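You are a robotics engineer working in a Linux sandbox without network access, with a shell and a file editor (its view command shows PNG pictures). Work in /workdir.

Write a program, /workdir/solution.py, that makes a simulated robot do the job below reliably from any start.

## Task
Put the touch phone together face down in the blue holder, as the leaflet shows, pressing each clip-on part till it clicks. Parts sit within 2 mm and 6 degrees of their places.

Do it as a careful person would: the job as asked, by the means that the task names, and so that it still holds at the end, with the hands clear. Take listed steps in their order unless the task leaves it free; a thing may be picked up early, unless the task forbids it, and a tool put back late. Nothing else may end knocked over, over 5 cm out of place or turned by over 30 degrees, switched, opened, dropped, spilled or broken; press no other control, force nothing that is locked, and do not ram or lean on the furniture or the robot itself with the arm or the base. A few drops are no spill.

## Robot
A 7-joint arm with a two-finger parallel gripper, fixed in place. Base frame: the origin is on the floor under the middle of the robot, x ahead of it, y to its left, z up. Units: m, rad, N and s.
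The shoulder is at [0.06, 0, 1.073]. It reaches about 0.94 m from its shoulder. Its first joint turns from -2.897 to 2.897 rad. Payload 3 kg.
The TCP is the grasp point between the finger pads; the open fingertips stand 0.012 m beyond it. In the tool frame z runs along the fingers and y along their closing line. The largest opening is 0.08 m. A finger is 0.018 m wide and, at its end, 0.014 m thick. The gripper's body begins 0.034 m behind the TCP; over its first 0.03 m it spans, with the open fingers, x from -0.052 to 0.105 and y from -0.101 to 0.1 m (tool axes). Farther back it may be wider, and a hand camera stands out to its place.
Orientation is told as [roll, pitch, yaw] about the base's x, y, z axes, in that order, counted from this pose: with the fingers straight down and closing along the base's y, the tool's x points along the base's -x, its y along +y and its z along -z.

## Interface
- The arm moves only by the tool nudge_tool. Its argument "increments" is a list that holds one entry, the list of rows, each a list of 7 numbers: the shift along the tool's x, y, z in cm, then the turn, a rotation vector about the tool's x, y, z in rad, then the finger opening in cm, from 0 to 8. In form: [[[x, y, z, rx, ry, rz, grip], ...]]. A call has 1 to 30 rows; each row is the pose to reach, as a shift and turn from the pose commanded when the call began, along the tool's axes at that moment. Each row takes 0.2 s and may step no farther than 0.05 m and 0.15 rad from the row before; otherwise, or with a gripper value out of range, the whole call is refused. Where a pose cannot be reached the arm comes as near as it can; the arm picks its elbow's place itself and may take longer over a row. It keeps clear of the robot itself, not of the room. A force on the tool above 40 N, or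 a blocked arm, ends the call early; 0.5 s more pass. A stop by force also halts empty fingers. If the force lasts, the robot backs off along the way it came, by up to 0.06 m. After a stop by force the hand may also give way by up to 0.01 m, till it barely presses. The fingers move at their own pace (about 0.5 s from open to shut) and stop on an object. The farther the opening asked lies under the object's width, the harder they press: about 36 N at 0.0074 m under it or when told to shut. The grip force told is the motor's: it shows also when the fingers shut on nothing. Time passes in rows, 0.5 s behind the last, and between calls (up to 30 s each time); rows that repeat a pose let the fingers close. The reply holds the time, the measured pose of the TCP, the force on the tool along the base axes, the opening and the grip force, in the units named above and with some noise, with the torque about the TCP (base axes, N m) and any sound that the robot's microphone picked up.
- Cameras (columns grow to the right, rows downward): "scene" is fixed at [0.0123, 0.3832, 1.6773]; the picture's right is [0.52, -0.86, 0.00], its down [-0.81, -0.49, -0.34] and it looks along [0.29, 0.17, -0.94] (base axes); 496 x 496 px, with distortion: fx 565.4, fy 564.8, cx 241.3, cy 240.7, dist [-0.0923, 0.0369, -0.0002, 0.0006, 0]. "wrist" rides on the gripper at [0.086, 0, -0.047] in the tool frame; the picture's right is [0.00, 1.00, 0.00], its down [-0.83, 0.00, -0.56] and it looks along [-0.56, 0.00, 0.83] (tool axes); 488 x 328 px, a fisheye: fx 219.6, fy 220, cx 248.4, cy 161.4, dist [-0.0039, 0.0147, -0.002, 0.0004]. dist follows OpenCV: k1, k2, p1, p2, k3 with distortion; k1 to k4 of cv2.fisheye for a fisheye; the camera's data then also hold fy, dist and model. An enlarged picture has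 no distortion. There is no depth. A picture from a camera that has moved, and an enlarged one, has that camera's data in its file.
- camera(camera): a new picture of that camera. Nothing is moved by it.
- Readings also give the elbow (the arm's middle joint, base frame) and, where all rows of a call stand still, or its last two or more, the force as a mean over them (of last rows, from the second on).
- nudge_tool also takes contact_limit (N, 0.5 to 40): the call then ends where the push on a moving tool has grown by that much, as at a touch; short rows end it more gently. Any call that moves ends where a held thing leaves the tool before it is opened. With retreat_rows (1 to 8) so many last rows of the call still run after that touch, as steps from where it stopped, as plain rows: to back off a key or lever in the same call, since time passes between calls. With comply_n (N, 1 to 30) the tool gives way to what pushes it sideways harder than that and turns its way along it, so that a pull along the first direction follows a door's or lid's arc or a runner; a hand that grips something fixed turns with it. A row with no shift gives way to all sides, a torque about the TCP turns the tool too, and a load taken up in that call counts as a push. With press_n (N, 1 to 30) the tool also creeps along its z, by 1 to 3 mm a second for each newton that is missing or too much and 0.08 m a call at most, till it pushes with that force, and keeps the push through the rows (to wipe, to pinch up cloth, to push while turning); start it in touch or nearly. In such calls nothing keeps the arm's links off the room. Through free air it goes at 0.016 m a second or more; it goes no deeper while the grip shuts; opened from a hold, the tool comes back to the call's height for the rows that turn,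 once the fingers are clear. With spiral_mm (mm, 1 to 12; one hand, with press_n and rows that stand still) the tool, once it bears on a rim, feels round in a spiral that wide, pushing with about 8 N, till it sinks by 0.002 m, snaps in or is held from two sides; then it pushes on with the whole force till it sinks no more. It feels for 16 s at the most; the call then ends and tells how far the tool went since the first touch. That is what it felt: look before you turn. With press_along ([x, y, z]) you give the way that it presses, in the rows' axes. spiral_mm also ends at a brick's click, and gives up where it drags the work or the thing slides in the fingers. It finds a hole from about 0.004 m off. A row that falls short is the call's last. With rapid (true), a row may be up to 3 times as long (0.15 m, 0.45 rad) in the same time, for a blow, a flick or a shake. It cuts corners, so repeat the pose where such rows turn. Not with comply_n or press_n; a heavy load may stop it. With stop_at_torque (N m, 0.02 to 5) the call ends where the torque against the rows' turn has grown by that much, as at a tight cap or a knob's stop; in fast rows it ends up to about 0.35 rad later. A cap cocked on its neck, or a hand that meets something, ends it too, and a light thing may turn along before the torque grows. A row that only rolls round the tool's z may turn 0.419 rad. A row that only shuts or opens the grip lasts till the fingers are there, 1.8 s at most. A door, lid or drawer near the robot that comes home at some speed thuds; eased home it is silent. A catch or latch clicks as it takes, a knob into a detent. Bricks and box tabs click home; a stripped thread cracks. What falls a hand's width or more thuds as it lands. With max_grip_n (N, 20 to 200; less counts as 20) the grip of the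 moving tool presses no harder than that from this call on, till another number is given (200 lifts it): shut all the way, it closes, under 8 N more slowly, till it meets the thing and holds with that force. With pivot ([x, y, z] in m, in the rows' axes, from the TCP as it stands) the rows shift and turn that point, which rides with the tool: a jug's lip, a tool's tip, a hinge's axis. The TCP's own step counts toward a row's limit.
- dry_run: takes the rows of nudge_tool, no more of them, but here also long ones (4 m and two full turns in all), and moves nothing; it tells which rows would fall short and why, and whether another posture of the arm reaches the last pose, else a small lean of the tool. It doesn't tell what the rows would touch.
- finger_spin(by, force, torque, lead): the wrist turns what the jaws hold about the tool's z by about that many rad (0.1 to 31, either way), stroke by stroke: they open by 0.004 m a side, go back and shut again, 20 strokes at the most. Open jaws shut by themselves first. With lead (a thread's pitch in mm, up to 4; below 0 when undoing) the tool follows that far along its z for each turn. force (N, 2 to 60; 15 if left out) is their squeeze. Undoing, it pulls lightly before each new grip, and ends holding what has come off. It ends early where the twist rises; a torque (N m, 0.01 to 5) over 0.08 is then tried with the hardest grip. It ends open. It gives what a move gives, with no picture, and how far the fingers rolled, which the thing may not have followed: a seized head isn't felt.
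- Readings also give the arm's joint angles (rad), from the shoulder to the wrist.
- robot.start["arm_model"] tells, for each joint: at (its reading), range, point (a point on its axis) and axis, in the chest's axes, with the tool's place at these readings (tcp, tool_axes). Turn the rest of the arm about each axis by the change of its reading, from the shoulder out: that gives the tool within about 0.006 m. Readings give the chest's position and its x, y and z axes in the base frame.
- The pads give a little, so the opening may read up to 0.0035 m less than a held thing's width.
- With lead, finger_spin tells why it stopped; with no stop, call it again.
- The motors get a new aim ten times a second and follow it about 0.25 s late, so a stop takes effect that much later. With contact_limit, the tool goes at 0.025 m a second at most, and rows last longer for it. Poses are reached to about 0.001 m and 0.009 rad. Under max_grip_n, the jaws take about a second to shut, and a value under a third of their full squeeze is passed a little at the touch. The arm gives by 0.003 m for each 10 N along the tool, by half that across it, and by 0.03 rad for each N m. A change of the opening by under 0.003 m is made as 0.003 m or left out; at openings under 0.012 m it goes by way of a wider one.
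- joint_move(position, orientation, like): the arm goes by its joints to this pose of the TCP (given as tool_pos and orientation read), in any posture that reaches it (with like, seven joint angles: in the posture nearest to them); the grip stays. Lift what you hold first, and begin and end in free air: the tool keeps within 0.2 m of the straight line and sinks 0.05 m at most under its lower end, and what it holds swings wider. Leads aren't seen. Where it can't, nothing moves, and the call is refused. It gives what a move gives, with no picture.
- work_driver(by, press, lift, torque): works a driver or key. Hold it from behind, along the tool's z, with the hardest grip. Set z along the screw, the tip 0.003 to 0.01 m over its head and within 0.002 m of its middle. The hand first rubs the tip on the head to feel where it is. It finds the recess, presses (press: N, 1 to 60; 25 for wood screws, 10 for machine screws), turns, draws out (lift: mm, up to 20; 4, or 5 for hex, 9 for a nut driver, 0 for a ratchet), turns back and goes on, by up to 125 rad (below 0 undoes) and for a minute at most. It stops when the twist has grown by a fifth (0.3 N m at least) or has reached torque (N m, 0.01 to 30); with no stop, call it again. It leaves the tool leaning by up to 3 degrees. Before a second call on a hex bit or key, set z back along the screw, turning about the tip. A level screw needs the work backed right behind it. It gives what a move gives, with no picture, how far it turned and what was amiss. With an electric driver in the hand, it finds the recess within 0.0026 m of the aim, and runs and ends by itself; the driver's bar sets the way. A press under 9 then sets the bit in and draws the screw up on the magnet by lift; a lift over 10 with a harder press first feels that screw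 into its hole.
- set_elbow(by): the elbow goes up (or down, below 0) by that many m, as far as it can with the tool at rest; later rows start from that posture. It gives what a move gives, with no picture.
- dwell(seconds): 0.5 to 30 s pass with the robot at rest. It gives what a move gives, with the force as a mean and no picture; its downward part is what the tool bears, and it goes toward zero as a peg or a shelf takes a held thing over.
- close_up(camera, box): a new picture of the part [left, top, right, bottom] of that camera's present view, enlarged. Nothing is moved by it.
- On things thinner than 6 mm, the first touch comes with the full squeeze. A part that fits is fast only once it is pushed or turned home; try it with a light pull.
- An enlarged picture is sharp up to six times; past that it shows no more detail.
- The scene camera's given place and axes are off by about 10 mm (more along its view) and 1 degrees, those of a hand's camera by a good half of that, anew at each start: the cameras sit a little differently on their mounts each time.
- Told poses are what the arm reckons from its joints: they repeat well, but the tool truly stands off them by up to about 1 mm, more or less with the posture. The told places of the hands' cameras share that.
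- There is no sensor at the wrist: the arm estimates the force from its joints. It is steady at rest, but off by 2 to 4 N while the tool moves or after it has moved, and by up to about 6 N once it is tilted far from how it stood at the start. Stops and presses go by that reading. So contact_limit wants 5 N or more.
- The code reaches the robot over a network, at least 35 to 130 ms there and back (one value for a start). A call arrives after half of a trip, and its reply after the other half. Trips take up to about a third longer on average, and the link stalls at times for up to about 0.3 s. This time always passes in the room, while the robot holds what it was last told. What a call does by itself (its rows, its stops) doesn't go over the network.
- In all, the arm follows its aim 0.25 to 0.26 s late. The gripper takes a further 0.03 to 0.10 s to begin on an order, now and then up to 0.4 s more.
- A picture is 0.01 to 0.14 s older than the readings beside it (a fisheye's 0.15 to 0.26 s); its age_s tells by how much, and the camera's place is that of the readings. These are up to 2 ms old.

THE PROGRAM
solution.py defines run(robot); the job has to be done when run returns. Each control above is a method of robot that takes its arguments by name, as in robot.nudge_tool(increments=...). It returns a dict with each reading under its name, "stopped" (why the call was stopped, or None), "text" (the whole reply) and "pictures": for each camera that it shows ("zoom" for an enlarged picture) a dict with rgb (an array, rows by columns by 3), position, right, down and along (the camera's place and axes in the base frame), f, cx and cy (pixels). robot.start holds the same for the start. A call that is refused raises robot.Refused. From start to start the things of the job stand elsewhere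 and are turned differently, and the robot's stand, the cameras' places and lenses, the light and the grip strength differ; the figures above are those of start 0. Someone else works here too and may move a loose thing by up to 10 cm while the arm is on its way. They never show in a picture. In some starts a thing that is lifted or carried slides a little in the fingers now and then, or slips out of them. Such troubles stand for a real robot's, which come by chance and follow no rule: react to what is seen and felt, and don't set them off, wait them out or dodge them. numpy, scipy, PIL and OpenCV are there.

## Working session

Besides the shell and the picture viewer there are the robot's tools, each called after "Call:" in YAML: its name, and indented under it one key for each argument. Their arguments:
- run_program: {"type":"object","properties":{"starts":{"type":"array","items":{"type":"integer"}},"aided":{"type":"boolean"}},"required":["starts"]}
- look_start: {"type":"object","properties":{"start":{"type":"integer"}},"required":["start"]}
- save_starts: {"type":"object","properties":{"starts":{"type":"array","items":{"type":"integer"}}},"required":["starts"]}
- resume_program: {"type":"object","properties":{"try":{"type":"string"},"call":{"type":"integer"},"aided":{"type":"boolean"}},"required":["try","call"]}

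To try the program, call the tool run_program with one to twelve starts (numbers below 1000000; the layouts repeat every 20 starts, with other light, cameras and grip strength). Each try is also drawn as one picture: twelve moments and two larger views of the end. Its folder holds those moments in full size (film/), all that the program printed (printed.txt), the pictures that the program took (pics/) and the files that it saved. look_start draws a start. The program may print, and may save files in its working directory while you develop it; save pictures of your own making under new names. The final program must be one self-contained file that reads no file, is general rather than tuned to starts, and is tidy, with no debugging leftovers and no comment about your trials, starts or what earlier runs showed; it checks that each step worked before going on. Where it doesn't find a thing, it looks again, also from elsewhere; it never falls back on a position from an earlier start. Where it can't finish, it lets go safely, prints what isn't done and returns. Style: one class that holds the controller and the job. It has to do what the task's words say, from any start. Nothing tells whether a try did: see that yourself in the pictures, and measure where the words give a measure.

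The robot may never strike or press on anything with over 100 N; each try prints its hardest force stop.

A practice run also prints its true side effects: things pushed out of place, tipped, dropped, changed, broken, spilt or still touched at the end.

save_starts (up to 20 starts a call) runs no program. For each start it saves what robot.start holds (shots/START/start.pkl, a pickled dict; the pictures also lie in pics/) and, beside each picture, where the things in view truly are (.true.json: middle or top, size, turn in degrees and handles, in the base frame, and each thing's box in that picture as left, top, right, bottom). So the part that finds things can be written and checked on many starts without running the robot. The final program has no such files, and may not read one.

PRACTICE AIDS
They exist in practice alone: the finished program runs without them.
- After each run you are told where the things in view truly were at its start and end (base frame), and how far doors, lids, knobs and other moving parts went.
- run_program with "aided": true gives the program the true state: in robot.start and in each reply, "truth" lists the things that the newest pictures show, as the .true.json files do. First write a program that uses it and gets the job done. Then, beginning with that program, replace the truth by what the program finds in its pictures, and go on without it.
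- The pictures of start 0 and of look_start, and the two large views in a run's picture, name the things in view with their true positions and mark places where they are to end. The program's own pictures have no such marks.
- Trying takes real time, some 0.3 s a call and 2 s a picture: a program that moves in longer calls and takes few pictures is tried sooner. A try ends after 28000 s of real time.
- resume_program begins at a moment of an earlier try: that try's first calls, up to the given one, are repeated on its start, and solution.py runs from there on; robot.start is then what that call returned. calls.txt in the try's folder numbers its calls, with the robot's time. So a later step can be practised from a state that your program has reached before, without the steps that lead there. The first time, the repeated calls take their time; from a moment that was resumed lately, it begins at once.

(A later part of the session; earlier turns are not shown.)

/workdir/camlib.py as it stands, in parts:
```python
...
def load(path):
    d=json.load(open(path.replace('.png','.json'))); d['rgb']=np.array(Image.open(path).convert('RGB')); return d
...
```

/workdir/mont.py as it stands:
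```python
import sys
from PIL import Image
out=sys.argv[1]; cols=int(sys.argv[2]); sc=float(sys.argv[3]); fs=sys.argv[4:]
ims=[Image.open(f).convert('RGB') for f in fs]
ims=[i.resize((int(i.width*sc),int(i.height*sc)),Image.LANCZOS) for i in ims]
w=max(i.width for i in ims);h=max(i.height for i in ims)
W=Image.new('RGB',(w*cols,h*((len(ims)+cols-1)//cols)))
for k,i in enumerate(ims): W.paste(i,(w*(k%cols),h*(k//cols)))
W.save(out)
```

```bash
cd /workdir && cat src/a_models.py src/b_vision.py
```

```text
"""Puts the touch phone together, face down in the blue holder, in the leaflet's order.

Every part is found by the edges of its outline and markings. The hand camera is first
calibrated on the holder; each part is then measured where it lies, again in the fingers,
and once more in its seat. Poses are 4x4 matrices in the base frame, in m. A part's frame
lies in the middle of its underside, with x toward the earpiece end; its drawing is in mm.
"""
import contextlib
import copy
import itertools
import time
from dataclasses import dataclass

import cv2
import numpy as np
from scipy.spatial.transform import Rotation

MM = 0.001
UP = np.array([0, 0, 1.0])
EDGE_NOISE = 0.2   # mm, of one edge point
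SHAKE = 0.001      # rad, of the hand camera's told pose
COLOURS = {
    "wood": (150, 112, 62), "table": (150, 150, 145), "blue": (48, 72, 110),
    "rose": (185, 130, 105), "cream": (190, 180, 155), "glass": (135, 133, 130),
    "black": (40, 40, 40), "white": (200, 200, 190), "orange": (175, 95, 25),
    "laminate": (50, 68, 92), "gold": (200, 170, 80), "silver": (165, 163, 150),
    "teal": (35, 115, 85), "red": (165, 55, 45), "yellow": (190, 150, 25),
    "green": (50, 115, 60), "amber": (185, 140, 55), "lens": (35, 50, 110),
}


def box(length, width, x=0.0, y=0.0, corner=0.4, sides="nesw"):
    """The straight sides of a rectangle, anticlockwise, less `corner` at both ends."""
    a, b = length / 2, width / 2
    lines = {"s": (corner - a, -b, a - corner, -b), "e": (a, corner - b, a, b - corner),
             "n": (a - corner, b, corner - a, b), "w": (-a, b - corner, -a, corner - b)}
    return [np.add(lines[side], (x, y, x, y)) for side in sides]


def disc(radius, x=0.0, y=0.0):
    """Short tangents all round a circle, anticlockwise."""
    turns = np.linspace(0, 2 * np.pi, 12 if radius < 2 else 24, endpoint=False)
    return [np.array([x + radius * c + 0.1 * s, y + radius * s - 0.1 * c,
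                      x + radius * c - 0.1 * s, y + radius * s + 0.1 * c])
            for c, s in zip(np.cos(turns), np.sin(turns))]


def mark(lines, height, inside, outside=None, wall=0.0, bevel=0.0, glossy=False):
    """An edge between two colours; outside None is whatever the part lies on.

    `wall` is the height of a step that drops outward (above 0) or inward (below 0), `bevel`
    the radius that rounds it. On a glossy face, reflections may change the colour.
    """
    return lines, height, inside, outside, wall, bevel, glossy


def tone(colours):
    return np.log(np.asarray(colours, np.float32) + 12)


class Drawing:
    """Sample points along a thing's edges, with their normals and colours."""

    def __init__(self, spacing, *marks):
        rows, self.inside = [], []
        for index, (lines, height, inside, outside, wall, bevel, glossy) in enumerate(marks):
            self.inside.append(inside)
            step = tone(COLOURS[outside or "wood"]) - tone(COLOURS[inside])
            for x0, y0, x1, y1 in lines:
                length = np.hypot(x1 - x0, y1 - y0)
                count = max(1, round(length / spacing))
                for t in (np.arange(count) + 0.5) / count:
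                    rows.append([x0 + t * (x1 - x0), y0 + t * (y1 - y0), height,
                                 (y1 - y0) / length, (x0 - x1) / length, 0, wall, bevel, index,
                                 outside is None or glossy, *(step / np.linalg.norm(step))])
        rows = np.array(rows, float)
        self.points, self.normals = rows[:, :3] * MM, rows[:, 3:6]
        self.wall, self.bevel, self.mark = rows[:, 6] * MM, rows[:, 7] * MM, rows[:, 8].astype(int)
        self.any_colour, self.contrast = rows[:, 9] > 0, rows[:, 10:13]
        self.height = float(np.median(self.points[:, 2]))
        self.radius = float(np.linalg.norm(self.points[:, :2], axis=1).max())
        self.large = self.radius > 0.025

    def seen_from(self, eye):
        """The sample points, moved round their bevels to where an eye at that place sees them."""
        sight = eye - self.points
        tilt = np.arctan2(-np.sum(sight * self.normals, axis=1), sight[:, 2])[:, None]
        return self.points + self.bevel[:, None] * (
            (np.cos(tilt) - 1) * self.normals + (np.sin(tilt) - 1) * UP)

    def spread_out(self, count):
        """About `count` of the sample points, as many from each mark."""
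        groups = [np.flatnonzero(self.mark == index) for index in np.unique(self.mark)]
        share = (np.arange(count // len(groups)) + 0.5) / (count // len(groups))
        return np.concatenate([group[(share * len(group)).astype(int)] for group in groups])

    def without(self, hidden):
        """A copy that lacks the sample points marked as hidden."""
        other = copy.copy(self)
        for name in ("points", "normals", "wall", "bevel", "mark", "any_colour", "contrast"):
            setattr(other, name, getattr(self, name)[~hidden])
        return other


DRAWINGS = {
    "holder": Drawing(
        2.0,
        mark(box(136, 84, corner=4, sides="ns") + box(136, 24, 0, 26, sides="ew")
             + box(136, 24, 0, -26, sides="ew"), 0, "blue", "table", 18, 2.25),
        mark([(45.95, 5.4, 45.95, -5.4), (46.76, -5.49, 53.24, -0.61),
              (53.24, 0.61, 46.76, 5.49)] * 3, 0, "yellow", "blue")),
    "stand": Drawing(2.0, mark(box(79.8, 35.6, corner=1), 0, "black", "wood", 10)),
    "touch panel": Drawing(
        2.0,
        mark(box(111.9, 58, corner=10), 4.5, "rose", None, 4.5),
        mark(box(67.9, 46), 1.3, "glass", "cream", glossy=True),
        mark(box(5, 12, 45.9) * 3, 1.3, "black", "cream")),
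    "display module": Drawing(
        2.0,
        mark(box(73, 49.6), 3.0, "white", None, 3.0),
        mark(box(13.9, 30, -28.95, sides="nes"), 2.9, "orange", "white")),
    "home button": Drawing(
        0.8,
        mark(box(8, 18, corner=1), 3.0, "amber", None, 3.0, 0.4),
        mark(disc(1.63) * 3, 3.0, "black", "amber")),
    "earpiece": Drawing(
        0.8,
        mark(box(6, 15, corner=0.7), 3.0, "black", None, 3.0, 0.2),
        mark(box(3.7, 10.1), 3.0, "white", "black")),
    "main board": Drawing(
        2.0,
        mark(box(104, 49.8, corner=7), 1.2, "laminate", None, 1.2),
        mark(box(26.05, 20.05, -2), 1.2, "gold", "laminate"),
        mark(box(23.9, 17.9, -2), 1.2, "laminate", "gold"),
        mark(box(13.1, 15, 22, -8.9), 2.1, "silver", "laminate", 1.0),
        mark(box(5.9, 14, -44.05, 4), 2.1, "silver", "laminate", 1.0),
        mark([line for y in (-4, -8, -12) for line in box(4.1, 2.5, 36, y)],
             1.2, "gold", "laminate")),
    "camera": Drawing(
        0.6,
        mark(box(9, 9, corner=0.7), 5.0, "black", None, 5.0),
        mark(disc(1.63) * 3, 7.1, "lens", "black", glossy=True)),
    "shield can": Drawing(
        1.0,
        mark(box(23.9, 17.95, corner=0.6), 2.3, "silver", None, 2.3, 0.3),
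        mark([line for x in (-7, 0, 7) for y in (-4, 4) for line in disc(0.6, x, y)],
             2.3, "black", "silver")),
    "inner frame": Drawing(
        2.0,
        mark(box(111.9, 58, corner=10), 5.5, "rose", None, 5.5),
        mark(box(15.6, 26, 24, -11, sides="ew") + box(15.6, 12, 24, 15, sides="ew"),
             6.1, "black", "cream", 1.6),
        mark(box(6.1, 6.1, 24, -11.05) + box(6.1, 6.1, 24, 14.95), 6.1, "gold", "black"),
        mark(box(46, 35, -12, sides="nsw"), 4.5, "glass", "cream", glossy=True),
        mark(box(11.9, 11.9, 44, 7.9), 4.5, "black", "cream", -0.2)),
    "coin motor": Drawing(
        0.8,
        mark(disc(5.02), 3.3, "silver", None, 3.3),
        mark(disc(3.83), 3.3, "green", "silver")),
    "ringer": Drawing(
        1.0,
        mark(box(10, 22, corner=0.8), 3.8, "black", None, 3.8, 0.4),
        mark(box(7.3, 17.1), 3.8, "red", "black")),
    "memory card": Drawing(
        0.8,
        mark(box(15, 6.4, 0, -2.3, sides="esw"), 1.1, "black", None, 1.1),
        mark(box(15, 4.4, 0, 3.3, sides="new"), 1.1, "red", None, 1.1),
        mark(box(15, 4.4, 0, 3.3, sides="s"), 1.1, "red", "black")),
    "sim card": Drawing(
        1.0,
        mark([(-7.1, -12.5, 7.1, -12.5), (7.5, -12.1, 7.5, 7.6), (2.6, 12.5, -7.1, 12.5),
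              (-7.5, 12.1, -7.5, -12.1)], 0.85, "yellow", None, 0.85),
        mark([(7.1, 8.45, 3.5, 12.05)] * 3, 0.85, "yellow", "black")),
    "battery": Drawing(
        1.5,
        mark([(-23.4, -18.9, 19.6, -18.9), (19.6, 18.9, -23.4, 18.9), (-24.4, 18, -24.4, -18)],
             4.7, "teal", None, 4.7, 0.4),
        mark(box(24.5, 9.25, -7.3, -10.55), 4.7, "white", "teal"),
        mark([(20.45, -18, 20.45, 18)], 4.7, "teal", "black"),
        mark([line for y in (-9, 0, 9) for line in box(3.2, 3.7, 22.9, y, sides="ns")],
             4.7, "gold", "black")),
    "back cover": Drawing(
        2.0,
        mark(box(111.9, 58, corner=10), 5.3, "rose", None, 5.3),
        mark(disc(5.4, 44, 8), 5.3, "white", "rose", glossy=True),
        mark(disc(3.7, 44, 8), 5.3, "black", "white"),
        mark(box(6.9, 16, -45.95, sides="ew") * 2, 5.3, "black", "rose")),
}
HOLDER, STAND = DRAWINGS["holder"], DRAWINGS["stand"]

def pose(x=0.0, y=0.0, z=0.0, yaw=0.0):
    c, s = np.cos(yaw), np.sin(yaw)
    return np.array([[c, -s, 0, x], [s, c, 0, y], [0, 0, 1, z], [0, 0, 0, 1.0]])


def twist(six):
    """The pose given by a shift and a rotation vector."""
    out = np.eye(4)
    out[:3, 3], out[:3, :3] = six[:3], Rotation.from_rotvec(six[3:6]).as_matrix()
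    return out


def between(a, b):
    """Shift and rotation vector that lead from pose a to pose b, in a's axes."""
    step = np.linalg.inv(a) @ b
    return np.r_[step[:3, 3], Rotation.from_matrix(step[:3, :3]).as_rotvec()]


def apply(frame, points):
    return np.asarray(points) @ frame[:3, :3].T + frame[:3, 3]


def yaw_of(frame):
    return np.arctan2(frame[1, 0], frame[0, 0])


def wrap(angle, period=2 * np.pi):
    return (angle + period / 2) % period - period / 2


class View:
    """A picture with its lens; `frame` is the camera's pose, `told` that pose uncorrected."""

    def __init__(self, picture, correction=np.eye(4)):
        self.lens = picture
        self.rgb = picture["rgb"].astype(np.float32)
        self.told = np.eye(4)
        axes = np.column_stack([picture["right"], picture["down"], picture["along"]])
        self.told[:3, :3] = Rotation.from_matrix(axes).as_matrix()
        self.told[:3, 3] = picture["position"]
        self.frame = self.told @ correction

    def project(self, points, frame=None):
        frame = self.frame if frame is None else frame
        local = (points - frame[:3, 3]) @ frame[:3, :3]
        flat = local[..., :2] / np.maximum(local[..., 2:], 1e-3)
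        lens = self.lens
        if "dist" in lens:
            r = np.linalg.norm(flat, axis=-1, keepdims=True) + 1e-9
            k = lens["dist"]
            if lens["model"] == "fisheye":
                a = np.arctan(r)
                flat = flat * a / r * np.polyval([k[3], k[2], k[1], k[0], 1], a * a)
            else:
                flat = flat * np.polyval([k[4], k[1], k[0], 1], np.minimum(r * r, 1))
        return flat * (lens["f"], lens.get("fy", lens["f"])) + (lens["cx"], lens["cy"])

    def sample(self, points):
        """Colours at a 2-d array of points, and whether each point is in the picture."""
        pixels = self.project(points).astype(np.float32)
        rows, columns = self.rgb.shape[:2]
        seen = np.all((pixels > 1) & (pixels < (columns - 2, rows - 2)), axis=-1)
        return cv2.remap(self.rgb, pixels, None, cv2.INTER_LINEAR,
                         borderMode=cv2.BORDER_REPLICATE), seen


def edge_map(views, middle, half, cell):
    """Colour edges of about unit strength, and tones, on a grid round the pose `middle`."""
    xs, ys = (np.arange(-h, h + 1) * cell for h in half)
    grid = apply(middle, np.stack([*np.meshgrid(xs, ys), np.zeros((len(ys), len(xs)))], axis=-1))
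    edges, tones, weight = (np.zeros(grid.shape[:2] + (n,), np.float32) for n in (6, 3, 1))
    for view in views:
        colours, seen = view.sample(grid)
        level = tone(cv2.GaussianBlur(colours, (0, 0), 0.9))
        slope = np.dstack([cv2.Sobel(level, -1, 1, 0), cv2.Sobel(level, -1, 0, 1)]) / 8
        slope /= np.linalg.norm(slope, axis=-1, keepdims=True) + 0.03
        edges += slope * seen[..., None]
        tones += tone(colours) * seen[..., None]
        weight += seen[..., None]
    return edges / np.maximum(weight, 1), tones / np.maximum(weight, 1)


def likeness(tones, colour):
    """How well tones match a named colour, from 0 to 1; tint counts more than brightness."""
    difference = tones - tone(COLOURS[colour])
    bright = difference.mean(axis=-1)
    tint = np.sum((difference - bright[..., None]) ** 2, axis=-1)
    return np.exp(-tint / 0.1 - bright ** 2 / 0.9)


def scan(drawing, views, middle, half, turns, cell, count=1):
    """The best few poses of a drawing in the plane of `middle`, within `half`, with scores."""
    rim = int(drawing.radius / cell) + 3
    nx, ny = (round(h / cell) for h in half)
    heights = dict(zip(drawing.mark, drawing.points[:, 2]))
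    maps = {height: edge_map(views, middle @ pose(z=height), (nx + rim, ny + rim), cell)
            for height in set(heights.values())}
    edges = {index: maps[height][0] for index, height in heights.items()}
    fills = {index: likeness(maps[height][1], drawing.inside[index])
             for index, height in heights.items()}
    picked, filled = drawing.spread_out(96), drawing.spread_out(48)
    inner = drawing.points[filled] - drawing.normals[filled] * max(0.6 * MM, 0.9 * cell)
    best = np.full((2 * ny + 1, 2 * nx + 1), -1, np.float32)
    best_turn = np.zeros_like(best)
    for turn in turns:
        axes = pose(yaw=turn)[:2, :2]
        normals = drawing.normals[picked, :2] @ axes.T
        wanted = (normals[:, :, None] * drawing.contrast[picked, None, :]).reshape(-1, 1, 6)
        score = np.zeros_like(best)
        cells = np.round(drawing.points[picked, :2] @ axes.T / cell).astype(int) + rim
        for (i, j), index, weights in zip(cells, drawing.mark[picked], wanted * 0.65 / len(picked)):
            score += cv2.transform(edges[index][j:j + 2 * ny + 1, i:i + 2 * nx + 1], weights)
        cells = np.round(inner[:, :2] @ axes.T / cell).astype(int) + rim
        for (i, j), index in zip(cells, drawing.mark[filled]):
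            score += fills[index][j:j + 2 * ny + 1, i:i + 2 * nx + 1] * (0.35 / len(filled))
        best_turn[score > best] = turn
        best = np.maximum(best, score)
    peaks = []
    for _ in range(count):
        j, i = np.unravel_index(best.argmax(), best.shape)
        peaks.append((float(best[j, i]),
                      middle @ pose((i - nx) * cell, (j - ny) * cell, yaw=best_turn[j, i])))
        cv2.circle(best, (int(i), int(j)), int(0.6 * rim) + 2, -1, -1)
    return peaks


def best_match(drawing, views, guesses, half, turns, cell):
    """The best score and pose from scans round several guesses, such as at several heights."""
    return max((scan(drawing, views, guess, half, turns, cell)[0] for guess in guesses),
               key=lambda peak: peak[0])


def turns_within(drawing, angle, cell):
    """Turns up to `angle` either way, so close that no edge moves by much more than a cell."""
    count = int(np.ceil(angle * drawing.radius / (1.5 * cell)))
    return np.linspace(-angle, angle, 2 * count + 1)


@dataclass
class Edges:
    """Where a drawing's sample points were found in one view."""
    view: View
    points: np.ndarray
    pixels: np.ndarray
    across: np.ndarray
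    index: np.ndarray
    expected: np.ndarray

    def misfit(self, place, camera):
        """Distance of each point from its edge, in mm across the line of sight."""
        pixels = self.view.project(apply(place, self.points), camera)
        return np.sum((pixels - self.pixels) * self.across, axis=1)


def find_edges(drawing, view, place, reach):
    """Looks up to `reach` either side of each expected edge for the right step in colour."""
    own = drawing.seen_from(apply(np.linalg.inv(place), view.frame[:3, 3]))
    points = apply(place, own)
    normals = drawing.normals @ place[:3, :3].T
    along = np.cross(place[:3, 2], normals)
    sight = view.frame[:3, 3] - points
    wall_shown = drawing.wall * np.sum(normals * sight, axis=1) / np.abs(sight @ place[:3, 2])
    pixel = np.linalg.norm(sight, axis=1).mean() / view.lens["f"]
    step = max(0.6 * pixel, reach / 25)
    count = int(reach / step) + 4
    offsets = np.arange(-count, count + 1) * step
    lines = points[:, None] + offsets[:, None] * normals[:, None]
    strips = [view.sample(lines + side * pixel * along[:, None]) for side in (-1.5, 0, 1.5)]
    profile = cv2.GaussianBlur(np.mean([s[0] for s in strips], axis=0), (5, 1), 1.0)
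    usable = strips[1][1].all(axis=1) & (wall_shown < 0.2 * MM)

    change = tone(profile[:, 4:]) - tone(profile[:, :-4])
    size = np.linalg.norm(change, axis=-1)
    aligned = np.sum(change * drawing.contrast[:, None], axis=-1)
    strength = np.where(drawing.any_colour[:, None], size, np.where(aligned > 0.6 * size, aligned, 0))
    slope = np.linalg.norm(profile[:, 3:-1] - profile[:, 1:-3], axis=-1)
    peak = (slope[:, 1:-1] >= slope[:, :-2]) & (slope[:, 1:-1] > slope[:, 2:])
    strength = strength[:, 1:-1] * peak
    nearness = np.exp(-0.5 * (offsets[3:-3] / reach) ** 2)
    rows, k = np.arange(len(points)), (np.sqrt(strength) * nearness).argmax(axis=1)
    left, top, right = (slope[rows, k + i] for i in range(3))
    found = offsets[k + 3] + step * 0.5 * (left - right) / np.minimum(left - 2 * top + right, -1e-6)

    index = np.flatnonzero(usable & (strength[rows, k] > 0.06))
    spots = points[index] + found[index, None] * normals[index]
    pixels = view.project(spots)
    tangent = view.project(spots + MM * along[index]) - pixels
    across = tangent[:, ::-1] * (1, -1) / np.linalg.norm(tangent, axis=1, keepdims=True)
    return Edges(view, own[index], pixels, across * pixel / MM, index, usable)


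def robust_step(misfits, x, tolerance):
    """Improves the unknowns x, each in units of its expected size; stray edges count little."""
    first = misfits(x)
    slopes = np.column_stack([(misfits(x + step) - first) / 0.01 for step in 0.01 * np.eye(len(x))])
    change = np.zeros(len(x))
    for width in tolerance * np.array([4, 3, 2, 1.5, 1, 1, 1, 1]):
        weights = 1 / (1 + ((first + slopes @ change) / width) ** 2) ** 2 / EDGE_NOISE ** 2
        change = -np.linalg.solve((slopes.T * weights) @ slopes + np.eye(len(x)),
                                  (slopes.T * weights) @ first + x)
    return x + change


def shaken(camera, wobble):
    """A camera's pose, turned a little: its told pose is unsteady by about SHAKE."""
    return camera @ twist(np.r_[0, 0, 0, wobble * SHAKE, 0])


def calibrate(drawing, views, place):
    """The hand camera's mounting error, and the pose of a level thing of known height."""
    spread = np.array([5 * MM] * 3 + [0.012] * 3 + [10 * MM, 10 * MM, 0.02 * MM, 0.002, 0.002, 0.05])

    def unpack(x):
        return twist(x[:6] * spread[:6]), place @ twist(x[6:12] * spread[6:])

    def misfits(x):
        correction, spot = unpack(x)
        return np.concatenate([edges.misfit(spot, shaken(edges.view.told @ correction, wobble))
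                               for edges, wobble in zip(found, x[12:].reshape(-1, 2))])

    x = np.zeros(12 + 2 * len(views))
    found = []
    for view in views:
        _, near = scan(drawing, [view], place, (0.015, 0.015), turns_within(drawing, 0.05, MM), MM)[0]
        near = fit(drawing, [view], near, np.array([3 * MM, 3 * MM, 6 * MM, 0.015, 0.015, 0.04]),
                   reach=4 * MM)
        found += near.found
    for tolerance in (5, 1, 0.3):
        x = robust_step(misfits, x, tolerance)
    for radius in (1.0, 0.5, 0.35):
        correction, spot = unpack(x)
        for view in views:
            view.frame = view.told @ correction
        found = [find_edges(drawing, view, spot, radius * MM) for view in views]
        x = robust_step(misfits, x, radius / 2)
    correction, spot = unpack(x)
    return correction, Fit.judge(drawing, spot, found, misfits(x))


@dataclass
class Fit:
    """A measured pose, and the shares of the edges in view that agree with it."""
    place: np.ndarray
    quality: float   # of all edges
    weakest: float   # of the mark that agrees least
    found: list

    @classmethod
    def judge(cls, drawing, place, found, misfits):
        marks = np.concatenate([drawing.mark[edges.index] for edges in found])
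        agreeing = np.bincount(marks[np.abs(misfits) < 0.2], minlength=len(drawing.inside))
        expected = sum(np.bincount(drawing.mark[edges.expected], minlength=len(drawing.inside))
                       for edges in found)
        return cls(place, agreeing.sum() / max(expected.sum(), 10),
                   np.min((agreeing + 1) / (expected + 1)), found)


def fit(drawing, views, start, spread, prior=None, reach=MM):
    """Refines the pose `start` of a drawing, held to `prior` by the deviations `spread`."""
    prior = start if prior is None else prior

    def misfits(x):
        place = prior @ twist(x[:6] * spread)
        return np.concatenate([edges.misfit(place, shaken(edges.view.frame, wobble))
                               for edges, wobble in zip(found, x[6:].reshape(-1, 2))])

    x = np.r_[between(prior, start) / spread, np.zeros(2 * len(views))]
    for radius in (reach, reach * 0.65, 0.5 * MM, 0.4 * MM):
        found = [find_edges(drawing, view, prior @ twist(x[:6] * spread), radius) for view in views]
        x = robust_step(misfits, x, radius / MM / 2)
    return Fit.judge(drawing, prior @ twist(x[:6] * spread), found, misfits(x))


def fit_aslant(drawing, views, level):
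    """Fits a thing that may lie aslant, starting from several tilts of its best level pose."""
    spread = np.array([5 * MM, 5 * MM, 5 * MM, 0.15, 0.15, 0.1])
    tilt, reach = min(0.3, 8 * MM / drawing.radius), MM + 0.05 * drawing.radius
    results = []
    for roll, pitch in itertools.product((0, -tilt, tilt), repeat=2):
        rough = fit(drawing, views, level @ twist([0, 0, 0, roll, pitch, 0]), spread, reach=reach)
        results.append(fit(drawing, views, rough.place, spread, reach=reach / 2))
    return max(results, key=lambda result: round(result.quality + result.weakest / 3, 1))


def slide_between(drawing, place, before, after):
    """How far a thing's face has shifted along x between two views from the same place."""
    cell = (0.4 if drawing.large else 0.15) * MM
    face = pose(*apply(place, drawing.height * UP))
    outline = (apply(place, drawing.points) - face[:3, 3])[:, :2] / cell
    reach, rim = round(7 * MM / cell), 2 * round(0.7 * MM / cell) + 1
    half = np.abs(outline).max(axis=0).astype(int) + (reach + 1, 1)
    first, second = (edge_map([view], face, half, cell)[0][..., :3] for view in (before, after))
    mask = np.zeros(first.shape[:2], np.uint8)
    cv2.fillConvexPoly(mask, cv2.convexHull((outline + half).astype(np.int32)), 1)
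    first *= (np.linalg.norm(first, axis=-1) * cv2.erode(mask, np.ones((rim, rim))))[..., None]
    return (cv2.matchTemplate(second, first[:, reach:-reach], cv2.TM_CCORR).argmax() - reach) * cell
```

```bash
cd /workdir && cat src/z_dev.py lg.py st.py src/x_probe.py
```

```text
import pickle, time, traceback
np.set_printoptions(suppress=True, precision=2, linewidth=200)


RESUME = None


class Spy:
    def __init__(self, robot, job):
        self.robot, self.job, self.start, self.Refused, self.calls = robot, job, robot.start, robot.Refused, 0

    def __getattr__(self, name):
        def call(**kw):
            self.calls += 1
            reply = getattr(self.robot, name)(**kw)
            if name != "close_up":
                rows = kw.get("increments", [[[]]])[0]
                print("c%d" % self.calls, name, len(rows), np.round(rows[-1], 3), {k: v for k, v in kw.items() if k != "increments"},
                      "STOP=", reply.get("stopped"), "|", " | ".join(l for l in reply["text"].split("\n") if not l.startswith(("chest", "elbow", "truth")))[:900], file=self.job.replies, flush=True)
            self.job.heard(name, reply)
            return reply
        return call


class Dev(PhoneAssembler):
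    def __init__(self, robot):
        self.out, self.replies = open("out.txt", "w"), open("replies.txt", "w")
        self.log, self.fits, self.truth, self.current = [], [], {}, None
        super().__init__(Spy(robot, self))
        self.heard("start", robot.start)

    def heard(self, name, reply):
        for t in reply.get("truth") or []:
            new = np.r_[np.array(t.get("centre", t.get("top"))) * 1000, t.get("yaw") or 0]
            old = self.truth.get(t["name"])
            if old is not None and np.abs(new - old).max() > 2.5 and not (self.current and self.current in t["name"]):
                self.note("MOVED", t["name"], old, new)
            if old is None or np.abs(new - old).max() > 2.5:
                self.truth[t["name"]] = new
            if self.current and self.current in t["name"] and "rest" not in t["name"] and getattr(self, "held", None) is not None and name == "close_up":
                self.note("truth-in-hand", apply(np.linalg.inv(self.hand), new[:3] / 1000) * 1000)
        if name == "nudge_tool":
            extra = [line[:60] for line in reply["text"].split("\n") if line.startswith("heard") or (
                line.startswith("stopped") and "as much as was asked" not in line)]
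            if extra:
                self.note("REPLY", extra)

    def fit_part(self, part):
        self.current = {"back cover": "cover"}.get(part.name, part.name)
        self.note("=====", part.name)
        keep = "aim unsure opening fisheye mount correction level placed stands pulled".split()
        pickle.dump({k: getattr(self, k) for k in keep}, open("state_%d.pkl" % self.robot.calls, "wb"))
        super().fit_part(part)

    def close_up(self, spot, radius):
        view = super().close_up(spot, radius)
        view.number = len(self.log)
        self.log.append(dict(view.lens, hand=self.hand, opening=self.reply["grip_width"], call=self.robot.calls,
                             rgb=cv2.imencode(".jpg", view.lens["rgb"], [cv2.IMWRITE_JPEG_QUALITY, 96,
                                              cv2.IMWRITE_JPEG_SAMPLING_FACTOR, cv2.IMWRITE_JPEG_SAMPLING_FACTOR_444])[1]))
        return view

    def note(self, *words):
        out = []
        words = [next(k for k, v in DRAWINGS.items() if v is w) if isinstance(w, Drawing) else "v%d" % w.number if isinstance(w, View) else w for w in words]
        for w in words:
            if isinstance(w, Fit):
                numbers = [e.view.number for e in w.found]
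                self.fits.append((words[0], words[1] if isinstance(words[1], str) else "holder", w.place, numbers))
                w = "q=%.2f w=%.2f fit#%d v%d" % (w.quality, w.weakest, len(self.fits) - 1, numbers[0])
            elif isinstance(w, str) and "tool_pos" in w:
                w = "F%s" % self.reply["ft_force"]
            elif isinstance(w, (float, np.floating)):
                w = "%.4f" % w if abs(w) < 0.1 or words[0] == "level" else "%.2f" % w
            out.append(str(w))
        print("c%d" % self.robot.calls, *out, file=self.out, flush=True)


def run(robot):
    job = Dev(robot)
    try:
        if RESUME:
            job.__dict__.update(pickle.load(open(RESUME[0], "rb")))
            for part in PARTS[RESUME[1]:RESUME[2]]:
                job.fit_part(part)
            job.tidy_up()
        else:
            job.assemble()
            job.tidy_up()
        job.note("DONE")
    except Exception:
        job.note("FAILED", traceback.format_exc()[-400:].replace("\n", " | "))
        print(traceback.format_exc()[-80:])
            job.tidy_up()
    job.out.close()
    pickle.dump(dict(views=job.log, fits=job.fits, correction=job.correction, placed=job.placed),
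                open("log.pkl", "wb"))
import pickle,sys,time,glob
exec(open('/workdir/src/a_models.py').read()+open('/workdir/src/b_vision.py').read()+open('/workdir/src/c_job.py').read()); exec(open('/workdir/viz.py').read())
np.set_printoptions(suppress=True,precision=2,linewidth=190)
class Log:
    def __init__(s,run):
        run=str(run).split(":"); s.dir=glob.glob("/workdir/runs/%03d_*%s"%(int(run[0]),"start"+run[1] if len(run)>1 else ""))[0]
        s.d=pickle.load(open(s.dir+'/log.pkl','rb')); s.corr=s.d['correction']; s.fits=s.d['fits']; s.placed=s.d['placed']
    def view(s,i):
        z=dict(s.d['views'][i]); z['rgb']=cv2.imdecode(z['rgb'],1); v=View(z,s.corr); v.number=i; v.hand=z['hand']; return v
    def views(s,l): return [s.view(i) for i in l]
def residuals(D,f):
    """rows: mark, nx, ny, tilt, outward offset mm, view, px, py"""
    out=[]
    for k,e in enumerate(f.found):
        P=apply(f.place,e.points); N=D.normals[e.index]@f.place[:3,:3].T
        g=np.sum((e.view.project(P+N*MM)-e.view.project(P))*e.across,axis=1)
        r=-e.misfit(f.place,e.view.frame)/g; s=e.view.frame[:3,3]-P
        t=np.arctan2(-np.sum(s*N,1),s[:,2])
        out.append(np.c_[D.mark[e.index],D.normals[e.index,:2],t,r,np.full(len(r),k),D.points[e.index,:2]*1000])
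    return np.vstack(out)
import re,sys,glob,numpy as np,collections
np.set_printoptions(precision=2,suppress=True,linewidth=170)
R=collections.defaultdict(list)
for f in sorted(glob.glob('runs/%03d_*/out.txt'%int(sys.argv[1]))):
    n=0; prev=None
    for l in open(f):
        w=l.split()
        if len(w)<3: continue
        m=re.search(r'\[([^\]]*)\]',l)
        name=' '.join(x for x in w[2:4] if x[0].isalpha() and x not in('True','False'))
        if w[1]=='gripped': n=0
        if w[1] in('held','match','lowered','base','seated') and m:
            v=[float(x) for x in m.group(1).replace(',',' ').split()]
            q=re.search(r'q=([\d.]+)',l); 
            key=w[1]
            if key=='held': n+=1; key+=str(n)
            if key=='match': key='insp' if prev=='lowered' else 'lying'
            R[key,name].append(v+([float(q.group(1))] if q else []))
        if w[1] not in('MOVED','drift','REPLY','settle','truth-in-hand'): prev=w[1]
for kind in sys.argv[2:]:
    for (k,n),v in R.items():
        if k==kind:
            v=np.array(v); med=np.median(v,0); mad=1.48*np.median(abs(v-med),0)
            print('%-7s %-14s %2d'%(k,n,len(v)),med,mad[:3],'max',abs(v[:,:3]).max(0),'minq %.2f'%v[:,-1].min())


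def run(robot):
    import pickle
    job = PhoneAssembler(robot)
    M = robot.start["arm_model"]
    print(robot.start["joint angles"], robot.start["pictures"]["scene"]["position"])
    def fk(q):
        T = np.eye(4)
        for a, p, x, qq in zip(M['at'], M['point'], M['axis'], q):
            R = np.eye(4); R[:3, :3] = Rotation.from_rotvec(np.array(x) * (qq - a)).as_matrix(); R[:3, 3] = np.array(p) - R[:3, :3] @ p; T = T @ R
        return apply(T, M['tcp']) + [0, 0, 1.073], T[:3, :3] @ np.array(M['tool_axes']).T
    def go(q):
        p, R = fk(q)
        try:
            job.read(robot.joint_move(position=p.tolist(), orientation=Rotation.from_matrix(R * (-1, 1, -1)).as_euler("xyz").tolist(), like=list(map(float, q))))
            return True
        except robot.Refused as e:
            return False
    q0 = np.array(M["at"]); rng = np.random.default_rng(1); log = []
    if not go(np.array([1.31, -.22, 0, 2.415, 0, .945, .52])):
        for k in range(150):
            q = q0 + rng.normal(0, 1, 7) * (0.2, 0.25, 0.25, 0.3, 0.4, 0.2, 0.3) - (0, 0, 0, 0.1, 0, 0, 0.3)
            if fk(q)[0][2] < 1.0:
                continue
            ok = go(q)
            log.append((q, ok, job.reply["joint angles"]))
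            if ok and not go(q0):
                print("no way back"); break
        pickle.dump((M, log), open("probe.pkl", "wb"))
        print(len(log), sum(l[1] for l in log))
    else:
        print("swing ok")
```

```bash
cd /workdir && sed -n 356,400p src/c_job.py; cat t20.py; python3 - <<'E'
import pickle,glob,numpy as np
np.set_printoptions(precision=2,suppress=True,linewidth=170)
for s in range(62):
    try: d=pickle.load(open(f'shots/{s}/start.pkl','rb'))
    except Exception as e: continue
    print(s,np.array(d['joint angles']),np.array(d['elbow']),np.array(d['tool_pos']),np.array(d['pictures']['scene']['position']))
E
```

```text
        """Searches views for a thing round a guess, and measures it; None if it is not there."""
        cell = (0.6 if drawing.large else 0.3) * MM
        score, near = best_match(drawing, views, [guess @ pose(z=z * MM) for z in heights],
                                 (half, half), turns_within(drawing, 0.15, cell), cell)
        if spread is None:
            result = fit_aslant(drawing, views, near)
            score, _ = scan(drawing, views, result.place, (cell, cell), [0], cell)[0]
        else:
            result = fit(drawing, views, near, spread, reach=0.8 * MM)
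        self.note("match", drawing, score, between(guess, result.place) * 1000, result)
        sure = score > 0.55 and result.quality > 0.7 and result.weakest > 0.5
        return result.place if sure else None

    def right_way_round(self, part, place):
        """Of the poses in which a part looks the same, the one nearest to the holder's turn."""
        turn = wrap(yaw_of(place) - yaw_of(self.placed["holder"]))
        return place @ pose(yaw=wrap(turn, part.period) - turn)

    def measure(self, part, guess, astray):
        """The exact pose of a loose part that is about at `guess`, or None."""
        guess = self.right_way_round(part, guess)
        if astray:
            guess[2, 3] = self.level - 3 * MM
            views = self.look_over(part.drawing, guess, part.turn, 15 * MM)
            place = self.match(part.drawing, views, guess, 12 * MM, np.arange(-16, 18, 1.2))
        else:
            views = self.look_over(part.drawing, guess, part.turn, 7 * MM)
            place = self.match(part.drawing, views, guess, 6 * MM, np.arange(-1.6, 1.7, 0.8), LYING)
        return None if place is None else self.right_way_round(part, place)

    def inspect(self, part):
        """The pose of a part if it lies in or about its seat, else None."""
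        seat = self.seat_of(part)
        views = self.look_over(part.drawing, seat, part.turn)
        for spread in (LOOSE, None):
            place = self.match(part.drawing, views, seat, 4 * MM, np.arange(0, 4.1, 0.7), spread)
            if place is not None:
                return self.right_way_round(part, place)
        return None

    def guesses(self, part, last_seen):
        """Places to look for a part at, likeliest first, and whether it would lie astray there."""
        if last_seen is not None:
            for stand in self.stands.values():
                if apart(stand, last_seen) < 0.01:
exec(open('lg.py').read())
np.set_printoptions(precision=3)
M,log=pickle.load(open('runs/020_start7/probe.pkl','rb'))
def fk(q):
    T=np.eye(4); P=[]
    for a,p,x,qq in zip(M['at'],M['point'],M['axis'],q):
        P.append(apply(T,p)+[0,0,1.073])
        R=np.eye(4); R[:3,:3]=Rotation.from_rotvec(np.array(x)*(qq-a)).as_matrix(); R[:3,3]=np.array(p)-R[:3,:3]@p; T=T@R
    return np.array(P+[apply(T,M['tcp'])+[0,0,1.073]])
im=np.full((700,1500,3),255,np.uint8)
Q=np.array([l[0] for l in log]); ok=np.array([l[1] for l in log]); PP=np.array([fk(q) for q in Q])
for P,o in sorted(zip(PP,ok),key=lambda a:a[1]):
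    c=(0,160,0) if o else (255,0,0)
    cv2.polylines(im,[np.c_[450+P[3:,0]*800,520-P[3:,1]*800].astype(np.int32)],False,c,1)
    cv2.polylines(im,[np.c_[950+P[3:,1]*800,600-(P[3:,2]-1)*800].astype(np.int32)],False,c,1)
cv2.circle(im,(int(450+.06*800),520),5,(0,0,0),2)
Image.fromarray(im).save('pics/o.png')
# best single-feature thresholds
F={'q%d'%(j+1):Q[:,j] for j in range(7)}
for n,k in (('elbow',3),('wrist',4),('tcp',7)):
    for a in range(3): F[n+'xyz'[a]]=PP[:,k,a]
S=np.concatenate([PP[:,a,None]+np.linspace(0,1,12)[None,:,None]*(PP[:,b,None]-PP[:,a,None]) for a,b in((3,4),(4,6),(6,7))],1)
best=[]
for x in np.arange(-.4,.3,.01):
  for y in np.arange(-.4,.6,.01):
    d=np.linalg.norm(S[...,:2]-(x,y),axis=-1).min(1); i=np.argsort(d); e=np.cumsum(ok[i])+((~ok).sum()-np.cumsum(~ok[i])); best.append((e.min(),x,y,d[i][e.argmin()]))
print(np.array(sorted(best)[:5]),(~ok).sum())
for n,d in F.items():
    for s in(1,-1):
        i=np.argsort(s*d); e=np.cumsum(ok[i])+((~ok).sum()-np.cumsum(~ok[i]))
        if e.min()<42: print(n,s,e.min(),d[i][e.argmin()])
0 [ 0.57 -0.3   0.03  2.48  0.01  0.96  0.59] [ 0.05 -0.01  1.4 ] [0.42 0.25 1.04] [0.01 0.38 1.68]
1 [-0.13 -0.51 -0.47  2.68 -0.28  0.94 -0.39] [-0.03 -0.03  1.39] [ 0.37 -0.21  1.02] [0.38 0.25 1.72]
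2 [ 0.3  -0.46  0.03  2.57  0.02  1.03  0.33] [-0.   -0.02  1.39] [0.43 0.13 1.06] [0.2  0.29 1.7 ]
3 [ 2.26  0.16 -0.21  2.03  0.04  0.96  2.03] [-0.01  0.11  1.37] [-0.21  0.51  1.01] [0.11 0.33 1.71]
4 [ 1.11 -0.46  0.67  2.55  0.34  0.98  1.53] [-0.02 -0.05  1.39] [-0.03  0.4   1.03] [0.14 0.37 1.73]
5 [ 1.42 -0.04  0.03  2.2   0.    0.98  1.45] [0.07 0.07 1.39] [0.12 0.52 1.04] [-0.11  0.61  1.68]
6 [ 0.43 -0.47  0.04  2.54  0.02  1.07  0.45] [-0.   -0.03  1.39] [0.41 0.18 1.07] [0.06 0.34 1.68]
7 [ 0.93 -0.74  1.06  2.36  0.66  1.28  1.63] [-0.11 -0.11  1.33] [-0.19  0.37  1.08] [0.01 0.42 1.76]
8 [ 1.37 -0.25  0.    2.53 -0.    0.87  1.38] [0.06 0.   1.4 ] [0.15 0.43 1.01] [0.05 0.5  1.7 ]
9 [0.82 0.02 0.01 2.28 0.   0.84 0.83] [0.12 0.07 1.39] [0.41 0.38 0.99] [0.07 0.41 1.7 ]
10 [ 1.16 -0.39  0.02  2.56  0.01  0.98  1.18] [ 0.04 -0.04  1.4 ] [0.21 0.38 1.04] [-0.04  0.49  1.7 ]
11 [ 1.02 -0.14  0.58  2.38  0.1   0.88  1.54] [0.03 0.04 1.4 ] [0.04 0.48 1.01] [0.13 0.44 1.72]
12 [ 1.57 -0.1   0.46  2.24  0.05  1.    1.99] [0.02 0.04 1.4 ] [-0.17  0.46  1.05] [0.04 0.27 1.7 ]
13 [ 1.47 -0.11  0.54  2.16  0.06  1.08  1.98] [0.02 0.04 1.39] [-0.17  0.47  1.08] [-0.    0.41  1.71]
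14 [ 0.67 -0.35  0.02  2.4   0.01  1.09  0.69] [ 0.04 -0.02  1.4 ] [0.4  0.28 1.09] [-0.07  0.44  2.01]
15 [ 1.14 -0.25  0.01  2.57  0.    0.82  1.15] [0.06 0.   1.4 ] [0.23 0.39 0.99] [-0.31  0.77  1.35]
16 [ 0.74 -0.17  0.    2.34  0.    0.98  0.74] [0.08 0.02 1.4 ] [0.41 0.33 1.04] [0.15 0.39 1.71]
17 [ 0.41 -0.43  0.    2.59  0.    0.98  0.41] [ 0.01 -0.02  1.4 ] [0.42 0.16 1.04] [0.4  0.31 1.7 ]
18 [ 1.13 -0.27  0.41  2.48  0.14  0.92  1.45] [0.02 0.   1.4 ] [0.07 0.44 1.02] [0.14 0.35 1.68]
19 [ 1.2  -0.32  0.02  2.46  0.01  0.99  1.22] [ 0.05 -0.02  1.4 ] [0.21 0.41 1.05] [0.2  0.53 1.71]
20 [ 1.75 -0.35  0.19  2.43  0.07  1.06  1.9 ] [ 0.05 -0.04  1.4 ] [-0.1   0.4   1.08] [-0.04  0.34  1.71]
21 [ 0.33 -0.31  0.02  2.52  0.01  0.93  0.35] [ 0.04 -0.    1.4 ] [0.46 0.15 1.03] [ 0.42 -0.14  1.66]
22 [ 0.27 -0.24  0.01  2.58  0.01  0.8   0.27] [0.06 0.   1.4 ] [0.47 0.12 0.99] [0.23 0.34 1.71]
23 [ 0.99 -0.03  0.    2.21  0.    0.96  0.99] [0.1  0.06 1.39] [0.35 0.44 1.03] [-0.    0.49  1.7 ]
24 [ 0.37 -0.58  0.01  2.73  0.01  0.99  0.37] [-0.04 -0.04  1.38] [0.38 0.13 1.03] [0.13 0.39 1.71]
25 [ 1.15 -0.42  0.02  2.75  0.01  0.81  1.16] [ 0.04 -0.05  1.4 ] [0.21 0.34 0.98] [-0.3   0.48  1.98]
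26 [ 0.49 -0.34  0.01  2.47  0.    1.01  0.5 ] [ 0.04 -0.01  1.4 ] [0.44 0.2  1.06] [0.04 0.28 1.67]
28 [ 0.33 -0.43  0.03  2.64  0.02  0.93  0.34] [ 0.01 -0.02  1.4 ] [0.42 0.14 1.02] [0.03 0.32 1.7 ]
29 [ 1.39 -0.06  0.01  2.23 -0.    0.98  1.4 ] [0.07 0.06 1.39] [0.15 0.51 1.04] [0.31 0.27 1.68]
30 [ 1.05 -0.28  0.5   2.3   0.15  1.1   1.46] [0.02 0.   1.4 ] [0.05 0.47 1.09] [0.05 0.42 1.72]
31 [ 1.35 -0.15  0.01  2.22  0.    1.08  1.35] [0.07 0.03 1.4 ] [0.17 0.49 1.08] [0.32 0.33 1.71]
32 [ 1.16 -0.6   0.01  2.66  0.01  1.08  1.16] [ 0.01 -0.1   1.38] [0.2  0.33 1.07] [0.06 0.52 1.71]
33 [ 1.01 -0.36  0.02  2.66  0.01  0.84  1.02] [ 0.04 -0.03  1.4 ] [0.26 0.34 0.99] [-0.06  0.32  1.65]
34 [ 1.17 -0.47  0.52  2.64  0.28  0.94  1.47] [-0.01 -0.06  1.39] [0.01 0.39 1.02] [0.31 0.22 1.69]
35 [ 1.14 -0.47  0.61  2.48  0.3   1.07  1.55] [-0.02 -0.05  1.39] [-0.03  0.41  1.07] [ 0.63 -0.13  1.42]
36 [ 0.81 -0.16  0.    2.32  0.    0.98  0.81] [0.08 0.02 1.4 ] [0.39 0.35 1.05] [0.09 0.43 1.7 ]
37 [ 0.99 -0.07  0.01  2.14  0.    1.07  1.  ] [0.09 0.05 1.39] [0.34 0.44 1.07] [0.24 0.26 1.65]
38 [ 0.85 -0.28  0.9   2.2   0.24  1.13  1.63] [-0.01  0.01  1.39] [-0.06  0.48  1.09] [0.09 0.53 1.73]
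39 [ 1.33 -0.47  0.03  2.55  0.01  1.06  1.35] [ 0.04 -0.07  1.39] [0.14 0.39 1.07] [0.1  0.37 1.67]
40 [ 0.87 -0.32  0.78  2.4   0.27  0.99  1.46] [-0.01  0.    1.39] [0.01 0.46 1.04] [0.11 0.42 1.7 ]
41 [ 0.23 -0.18 -0.39  2.46 -0.09  0.85 -0.09] [ 0.08 -0.03  1.4 ] [ 0.51 -0.07  1.  ] [0.37 0.27 1.7 ]
42 [ 1.13 -0.39  0.02  2.54  0.01  0.99  1.15] [ 0.04 -0.04  1.4 ] [0.23 0.38 1.05] [0.2  0.38 1.72]
43 [ 0.96 -0.68  1.09  2.42  0.65  1.17  1.66] [-0.1  -0.1   1.34] [-0.18  0.37  1.05] [-0.12  0.47  1.75]
44 [ 0.74 -0.33  0.02  2.41  0.01  1.06  0.75] [ 0.04 -0.01  1.4 ] [0.38 0.3  1.08] [0.24 0.35 1.71]
45 [ 0.52 -0.34  0.03  2.45  0.01  1.03  0.55] [ 0.04 -0.01  1.4 ] [0.43 0.23 1.06] [-0.04  0.34  1.72]
46 [ 1.02 -0.06  0.02  2.14  0.    1.06  1.03] [0.09 0.05 1.39] [0.33 0.45 1.07] [ 0.53 -0.12  1.36]
48 [ 1.26 -0.38  0.21  2.44  0.09  1.07  1.42] [ 0.03 -0.03  1.4 ] [0.1  0.43 1.08] [-0.03  0.48  1.68]
49 [ 0.5  -0.31  0.02  2.49  0.01  0.96  0.52] [ 0.04 -0.01  1.4 ] [0.43 0.22 1.04] [0.   0.44 1.73]
50 [ 1.2  -0.32  0.32  2.57  0.12  0.88  1.42] [ 0.03 -0.01  1.4 ] [0.08 0.42 1.01] [0.17 0.21 1.67]
51 [ 0.71 -0.27  0.01  2.49  0.    0.92  0.72] [ 0.06 -0.    1.4 ] [0.39 0.29 1.03] [0.05 0.43 1.69]
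52 [ 1.31 -0.19  0.15  2.33  0.03  1.    1.44] [0.05 0.02 1.4 ] [0.11 0.47 1.05] [0.27 0.32 1.68]
53 [ 1.06 -0.07  0.04  2.09  0.    1.12  1.1 ] [0.09 0.06 1.39] [0.3  0.47 1.09] [0.03 0.48 1.71]
54 [ 1.26 -0.39  0.02  2.58  0.01  0.95  1.27] [ 0.05 -0.04  1.4 ] [0.17 0.39 1.03] [0.18 0.48 1.73]
55 [ 0.81 -0.04  0.01  2.24  0.    0.94  0.83] [0.11 0.05 1.39] [0.41 0.38 1.03] [0.03 0.48 1.69]
56 [ 1.45 -0.21  0.48  2.38  0.12  0.95  1.85] [0.02 0.01 1.4 ] [-0.11  0.44  1.03] [-0.04  0.36  2.04]
57 [ 0.05 -0.32 -0.43  2.52 -0.17  0.92 -0.26] [ 0.03 -0.04  1.4 ] [ 0.46 -0.16  1.02] [0.4  0.32 1.77]
58 [ 1.28 -0.33  0.59  2.56  0.24  0.87  1.7 ] [ 0.   -0.02  1.39] [-0.07  0.4   1.  ] [0.06 0.28 1.7 ]
59 [ 0.86 -0.27  0.01  2.42 -0.    0.98  0.87] [ 0.06 -0.    1.4 ] [0.35 0.34 1.05] [0.23 0.4  1.69]
60 [1.52 0.01 0.04 2.06 0.   1.07 1.56] [0.06 0.08 1.39] [0.07 0.55 1.07] [0.14 0.33 1.69]
61 [ 0.68 -0.25  0.01  2.52  0.    0.87  0.69] [0.06 0.   1.4 ] [0.4  0.28 1.01] [0.26 0.08 1.67]
```

```bash
cd /workdir && ls shots/43 shots/43/pics; ls runs | tail -30; cat runs/013_start7/out.txt | cut -c1-200 | head; cut -c1-420 runs/013_start7/replies.txt | head -8; python3 - <<'E'
import pickle,numpy as np
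np.set_printoptions(precision=3,suppress=True,linewidth=170)
d=pickle.load(open('shots/43/start.pkl','rb'))
for k,v in d['arm_model'].items(): print(k,np.array(v) if not isinstance(v,str) else v)
E
```

```text
shots/43:
pics
start.pkl

shots/43/pics:
000_scene.json
000_scene.png
000_scene.true.json
000_wrist.json
000_wrist.png
000_wrist.true.json
010_start19
011_start0
012_start14
012_start18
012_start19
012_start2
012_start3
012_start4
012_start5
012_start6
012_start7
012_start8
013_start10
013_start11
013_start12
013_start2
013_start3
013_start4
013_start5
013_start6
013_start7
013_start9
014_start7
015_start7
016_start7
017_start7
018_start7
019_start27
019_start47
020_start7
c2 SHORT [ 308.58  -44.25   89.3    -1.51    2.42 -451.85]
c4 SHORT [ 309.07  -44.33   89.3    -1.51    2.42 -451.85]
c5 FAILED                    ~~~~~~~~~~~~~~~~^^ |   File "solution.py", line 793, in find_holder |     view = self.look(guess[:3, 3], 0.11, yaw_of(guess) + ALONG, 0.02, 0.15) |   File "solution.py", l
c2 nudge_tool 22 [-43.66  33.89  15.8    0.     0.    -0.8    8.  ] {} STOP= None | clock: 5.9 | tool_pos: [0.0033, 0.513, 1.0093] | orientation: [0.002, -0.002, 0.351] | ft_force: [-1.2, -0.6, -0.3] | ft_torque: [0.02, -0.07, 0.06] | grip_width: 0.0801 | grip_force: 0.0 | joint angles: [-0.093, -1.414, 1.307, 2.149, 1.293, 1.7, 0.511] | out of reach, approached as far as the arm can: row 9 (row 9: the arm would meet
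c4 nudge_tool 13 [-29.68   9.48   9.01   0.     0.    -0.45   8.  ] {} STOP= None | clock: 6.8 | tool_pos: [0.0029, 0.5127, 1.0093] | orientation: [0.002, -0.002, 0.351] | ft_force: [-1.1, -0.8, -0.3] | ft_torque: [0.01, -0.08, 0.03] | grip_width: 0.0801 | grip_force: 0.0 | joint angles: [-0.091, -1.415, 1.307, 2.15, 1.293, 1.7, 0.511] | out of reach, approached as far as the arm can: row 1 (row 1: the arm would meet
c6 nudge_tool 5 [-0.   0.  -0.9  0.  -0.  -0.   8. ] {} STOP= None | clock: 8.4 | tool_pos: [0.0027, 0.5128, 1.0182] | orientation: [0.002, -0.002, 0.351] | ft_force: [-0.7, -0.2, -1.0] | mean force: [-0.64, -0.09, -0.95] | ft_torque: [-0.01, 0.04, 0.04] | grip_width: 0.0801 | grip_force: 0.0 | joint angles: [-0.093, -1.405, 1.292, 2.14, 1.278, 1.709, 0.515] | joints allow a turn about the tool's z of: [1.571, 0.0]
at [ 0.956 -0.675  1.095  2.416  0.649  1.166  1.655]
range [[-2.862  2.862]
 [-1.728  1.728]
 [-2.862  2.862]
 [ 0.105  3.037]
 [-2.862  2.862]
 [-0.576  3.124]
 [-3.648  2.077]]
point [[ 0.06   0.     0.   ]
 [ 0.06   0.     0.   ]
 [-0.054 -0.161  0.247]
 [-0.097 -0.095  0.27 ]
 [-0.178  0.279  0.179]
 [-0.178  0.279  0.179]
 [-0.185  0.366  0.072]]
axis [[ 0.     0.     1.   ]
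 [-0.817  0.576  0.   ]
 [-0.36  -0.511  0.781]
 [-0.774 -0.303 -0.555]
 [-0.076  0.916 -0.394]
 [-0.997 -0.082  0.001]
 [-0.001 -0.001 -1.   ]]
slides [False False False False False False False]
tcp [-0.185  0.366 -0.028]
tool_axes [[-1.     0.002  0.001]
 [ 0.002  1.    -0.001]
 [-0.001 -0.001 -1.   ]]
```

```bash
cd /workdir && python3 mont.py pics/o.png 2 1 shots/7/pics/000_scene.png shots/43/pics/000_scene.png 2>&1 | tail -2; ls runs/013_start7 runs/013_start7/film
```

```text
runs/013_start7:
calls.txt
film
film.png
log.pkl
out.txt
pics
printed.txt
replies.txt
solution.py

runs/013_start7/film:
00_0s.png
01_0s.png
02_0s.png
03_6s.png
04_6s.png
05_6s.png
06_6s.png
07_6s.png
08_6s.png
09_8s.png
10_8s.png
11_8s.png
```

```bash
cd /workdir && cat mont.py; python3 mont.py pics/m.png 3 1 shots/7/pics/000_scene.png shots/43/pics/000_scene.png runs/013_start7/film/11_8s.png; grep -o "out of reach.*" runs/013_start7/replies.txt | cut -c1-400 | head -3
```

```text
import sys
from PIL import Image
out=sys.argv[1]; cols=int(sys.argv[2]); sc=float(sys.argv[3]); fs=sys.argv[4:]
ims=[Image.open(f).convert('RGB') for f in fs]
ims=[i.resize((int(i.width*sc),int(i.height*sc)),Image.LANCZOS) for i in ims]
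w=max(i.width for i in ims);h=max(i.height for i in ims)
W=Image.new('RGB',(w*cols,h*((len(ims)+cols-1)//cols)))
for k,i in enumerate(ims): W.paste(i,(w*(k%cols),h*(k//cols)))
W.save(out)
out of reach, approached as far as the arm can: row 9 (row 9: the arm would meet the robot's body; short by 0.008 m and 0.017 rad) | joints allow a turn about the tool's z of: [1.571, -0.175]
out of reach, approached as far as the arm can: row 1 (row 1: the arm would meet the robot's body; short by 0.029 m and 0.035 rad) | joints allow a turn about the tool's z of: [1.571, -0.175]
```

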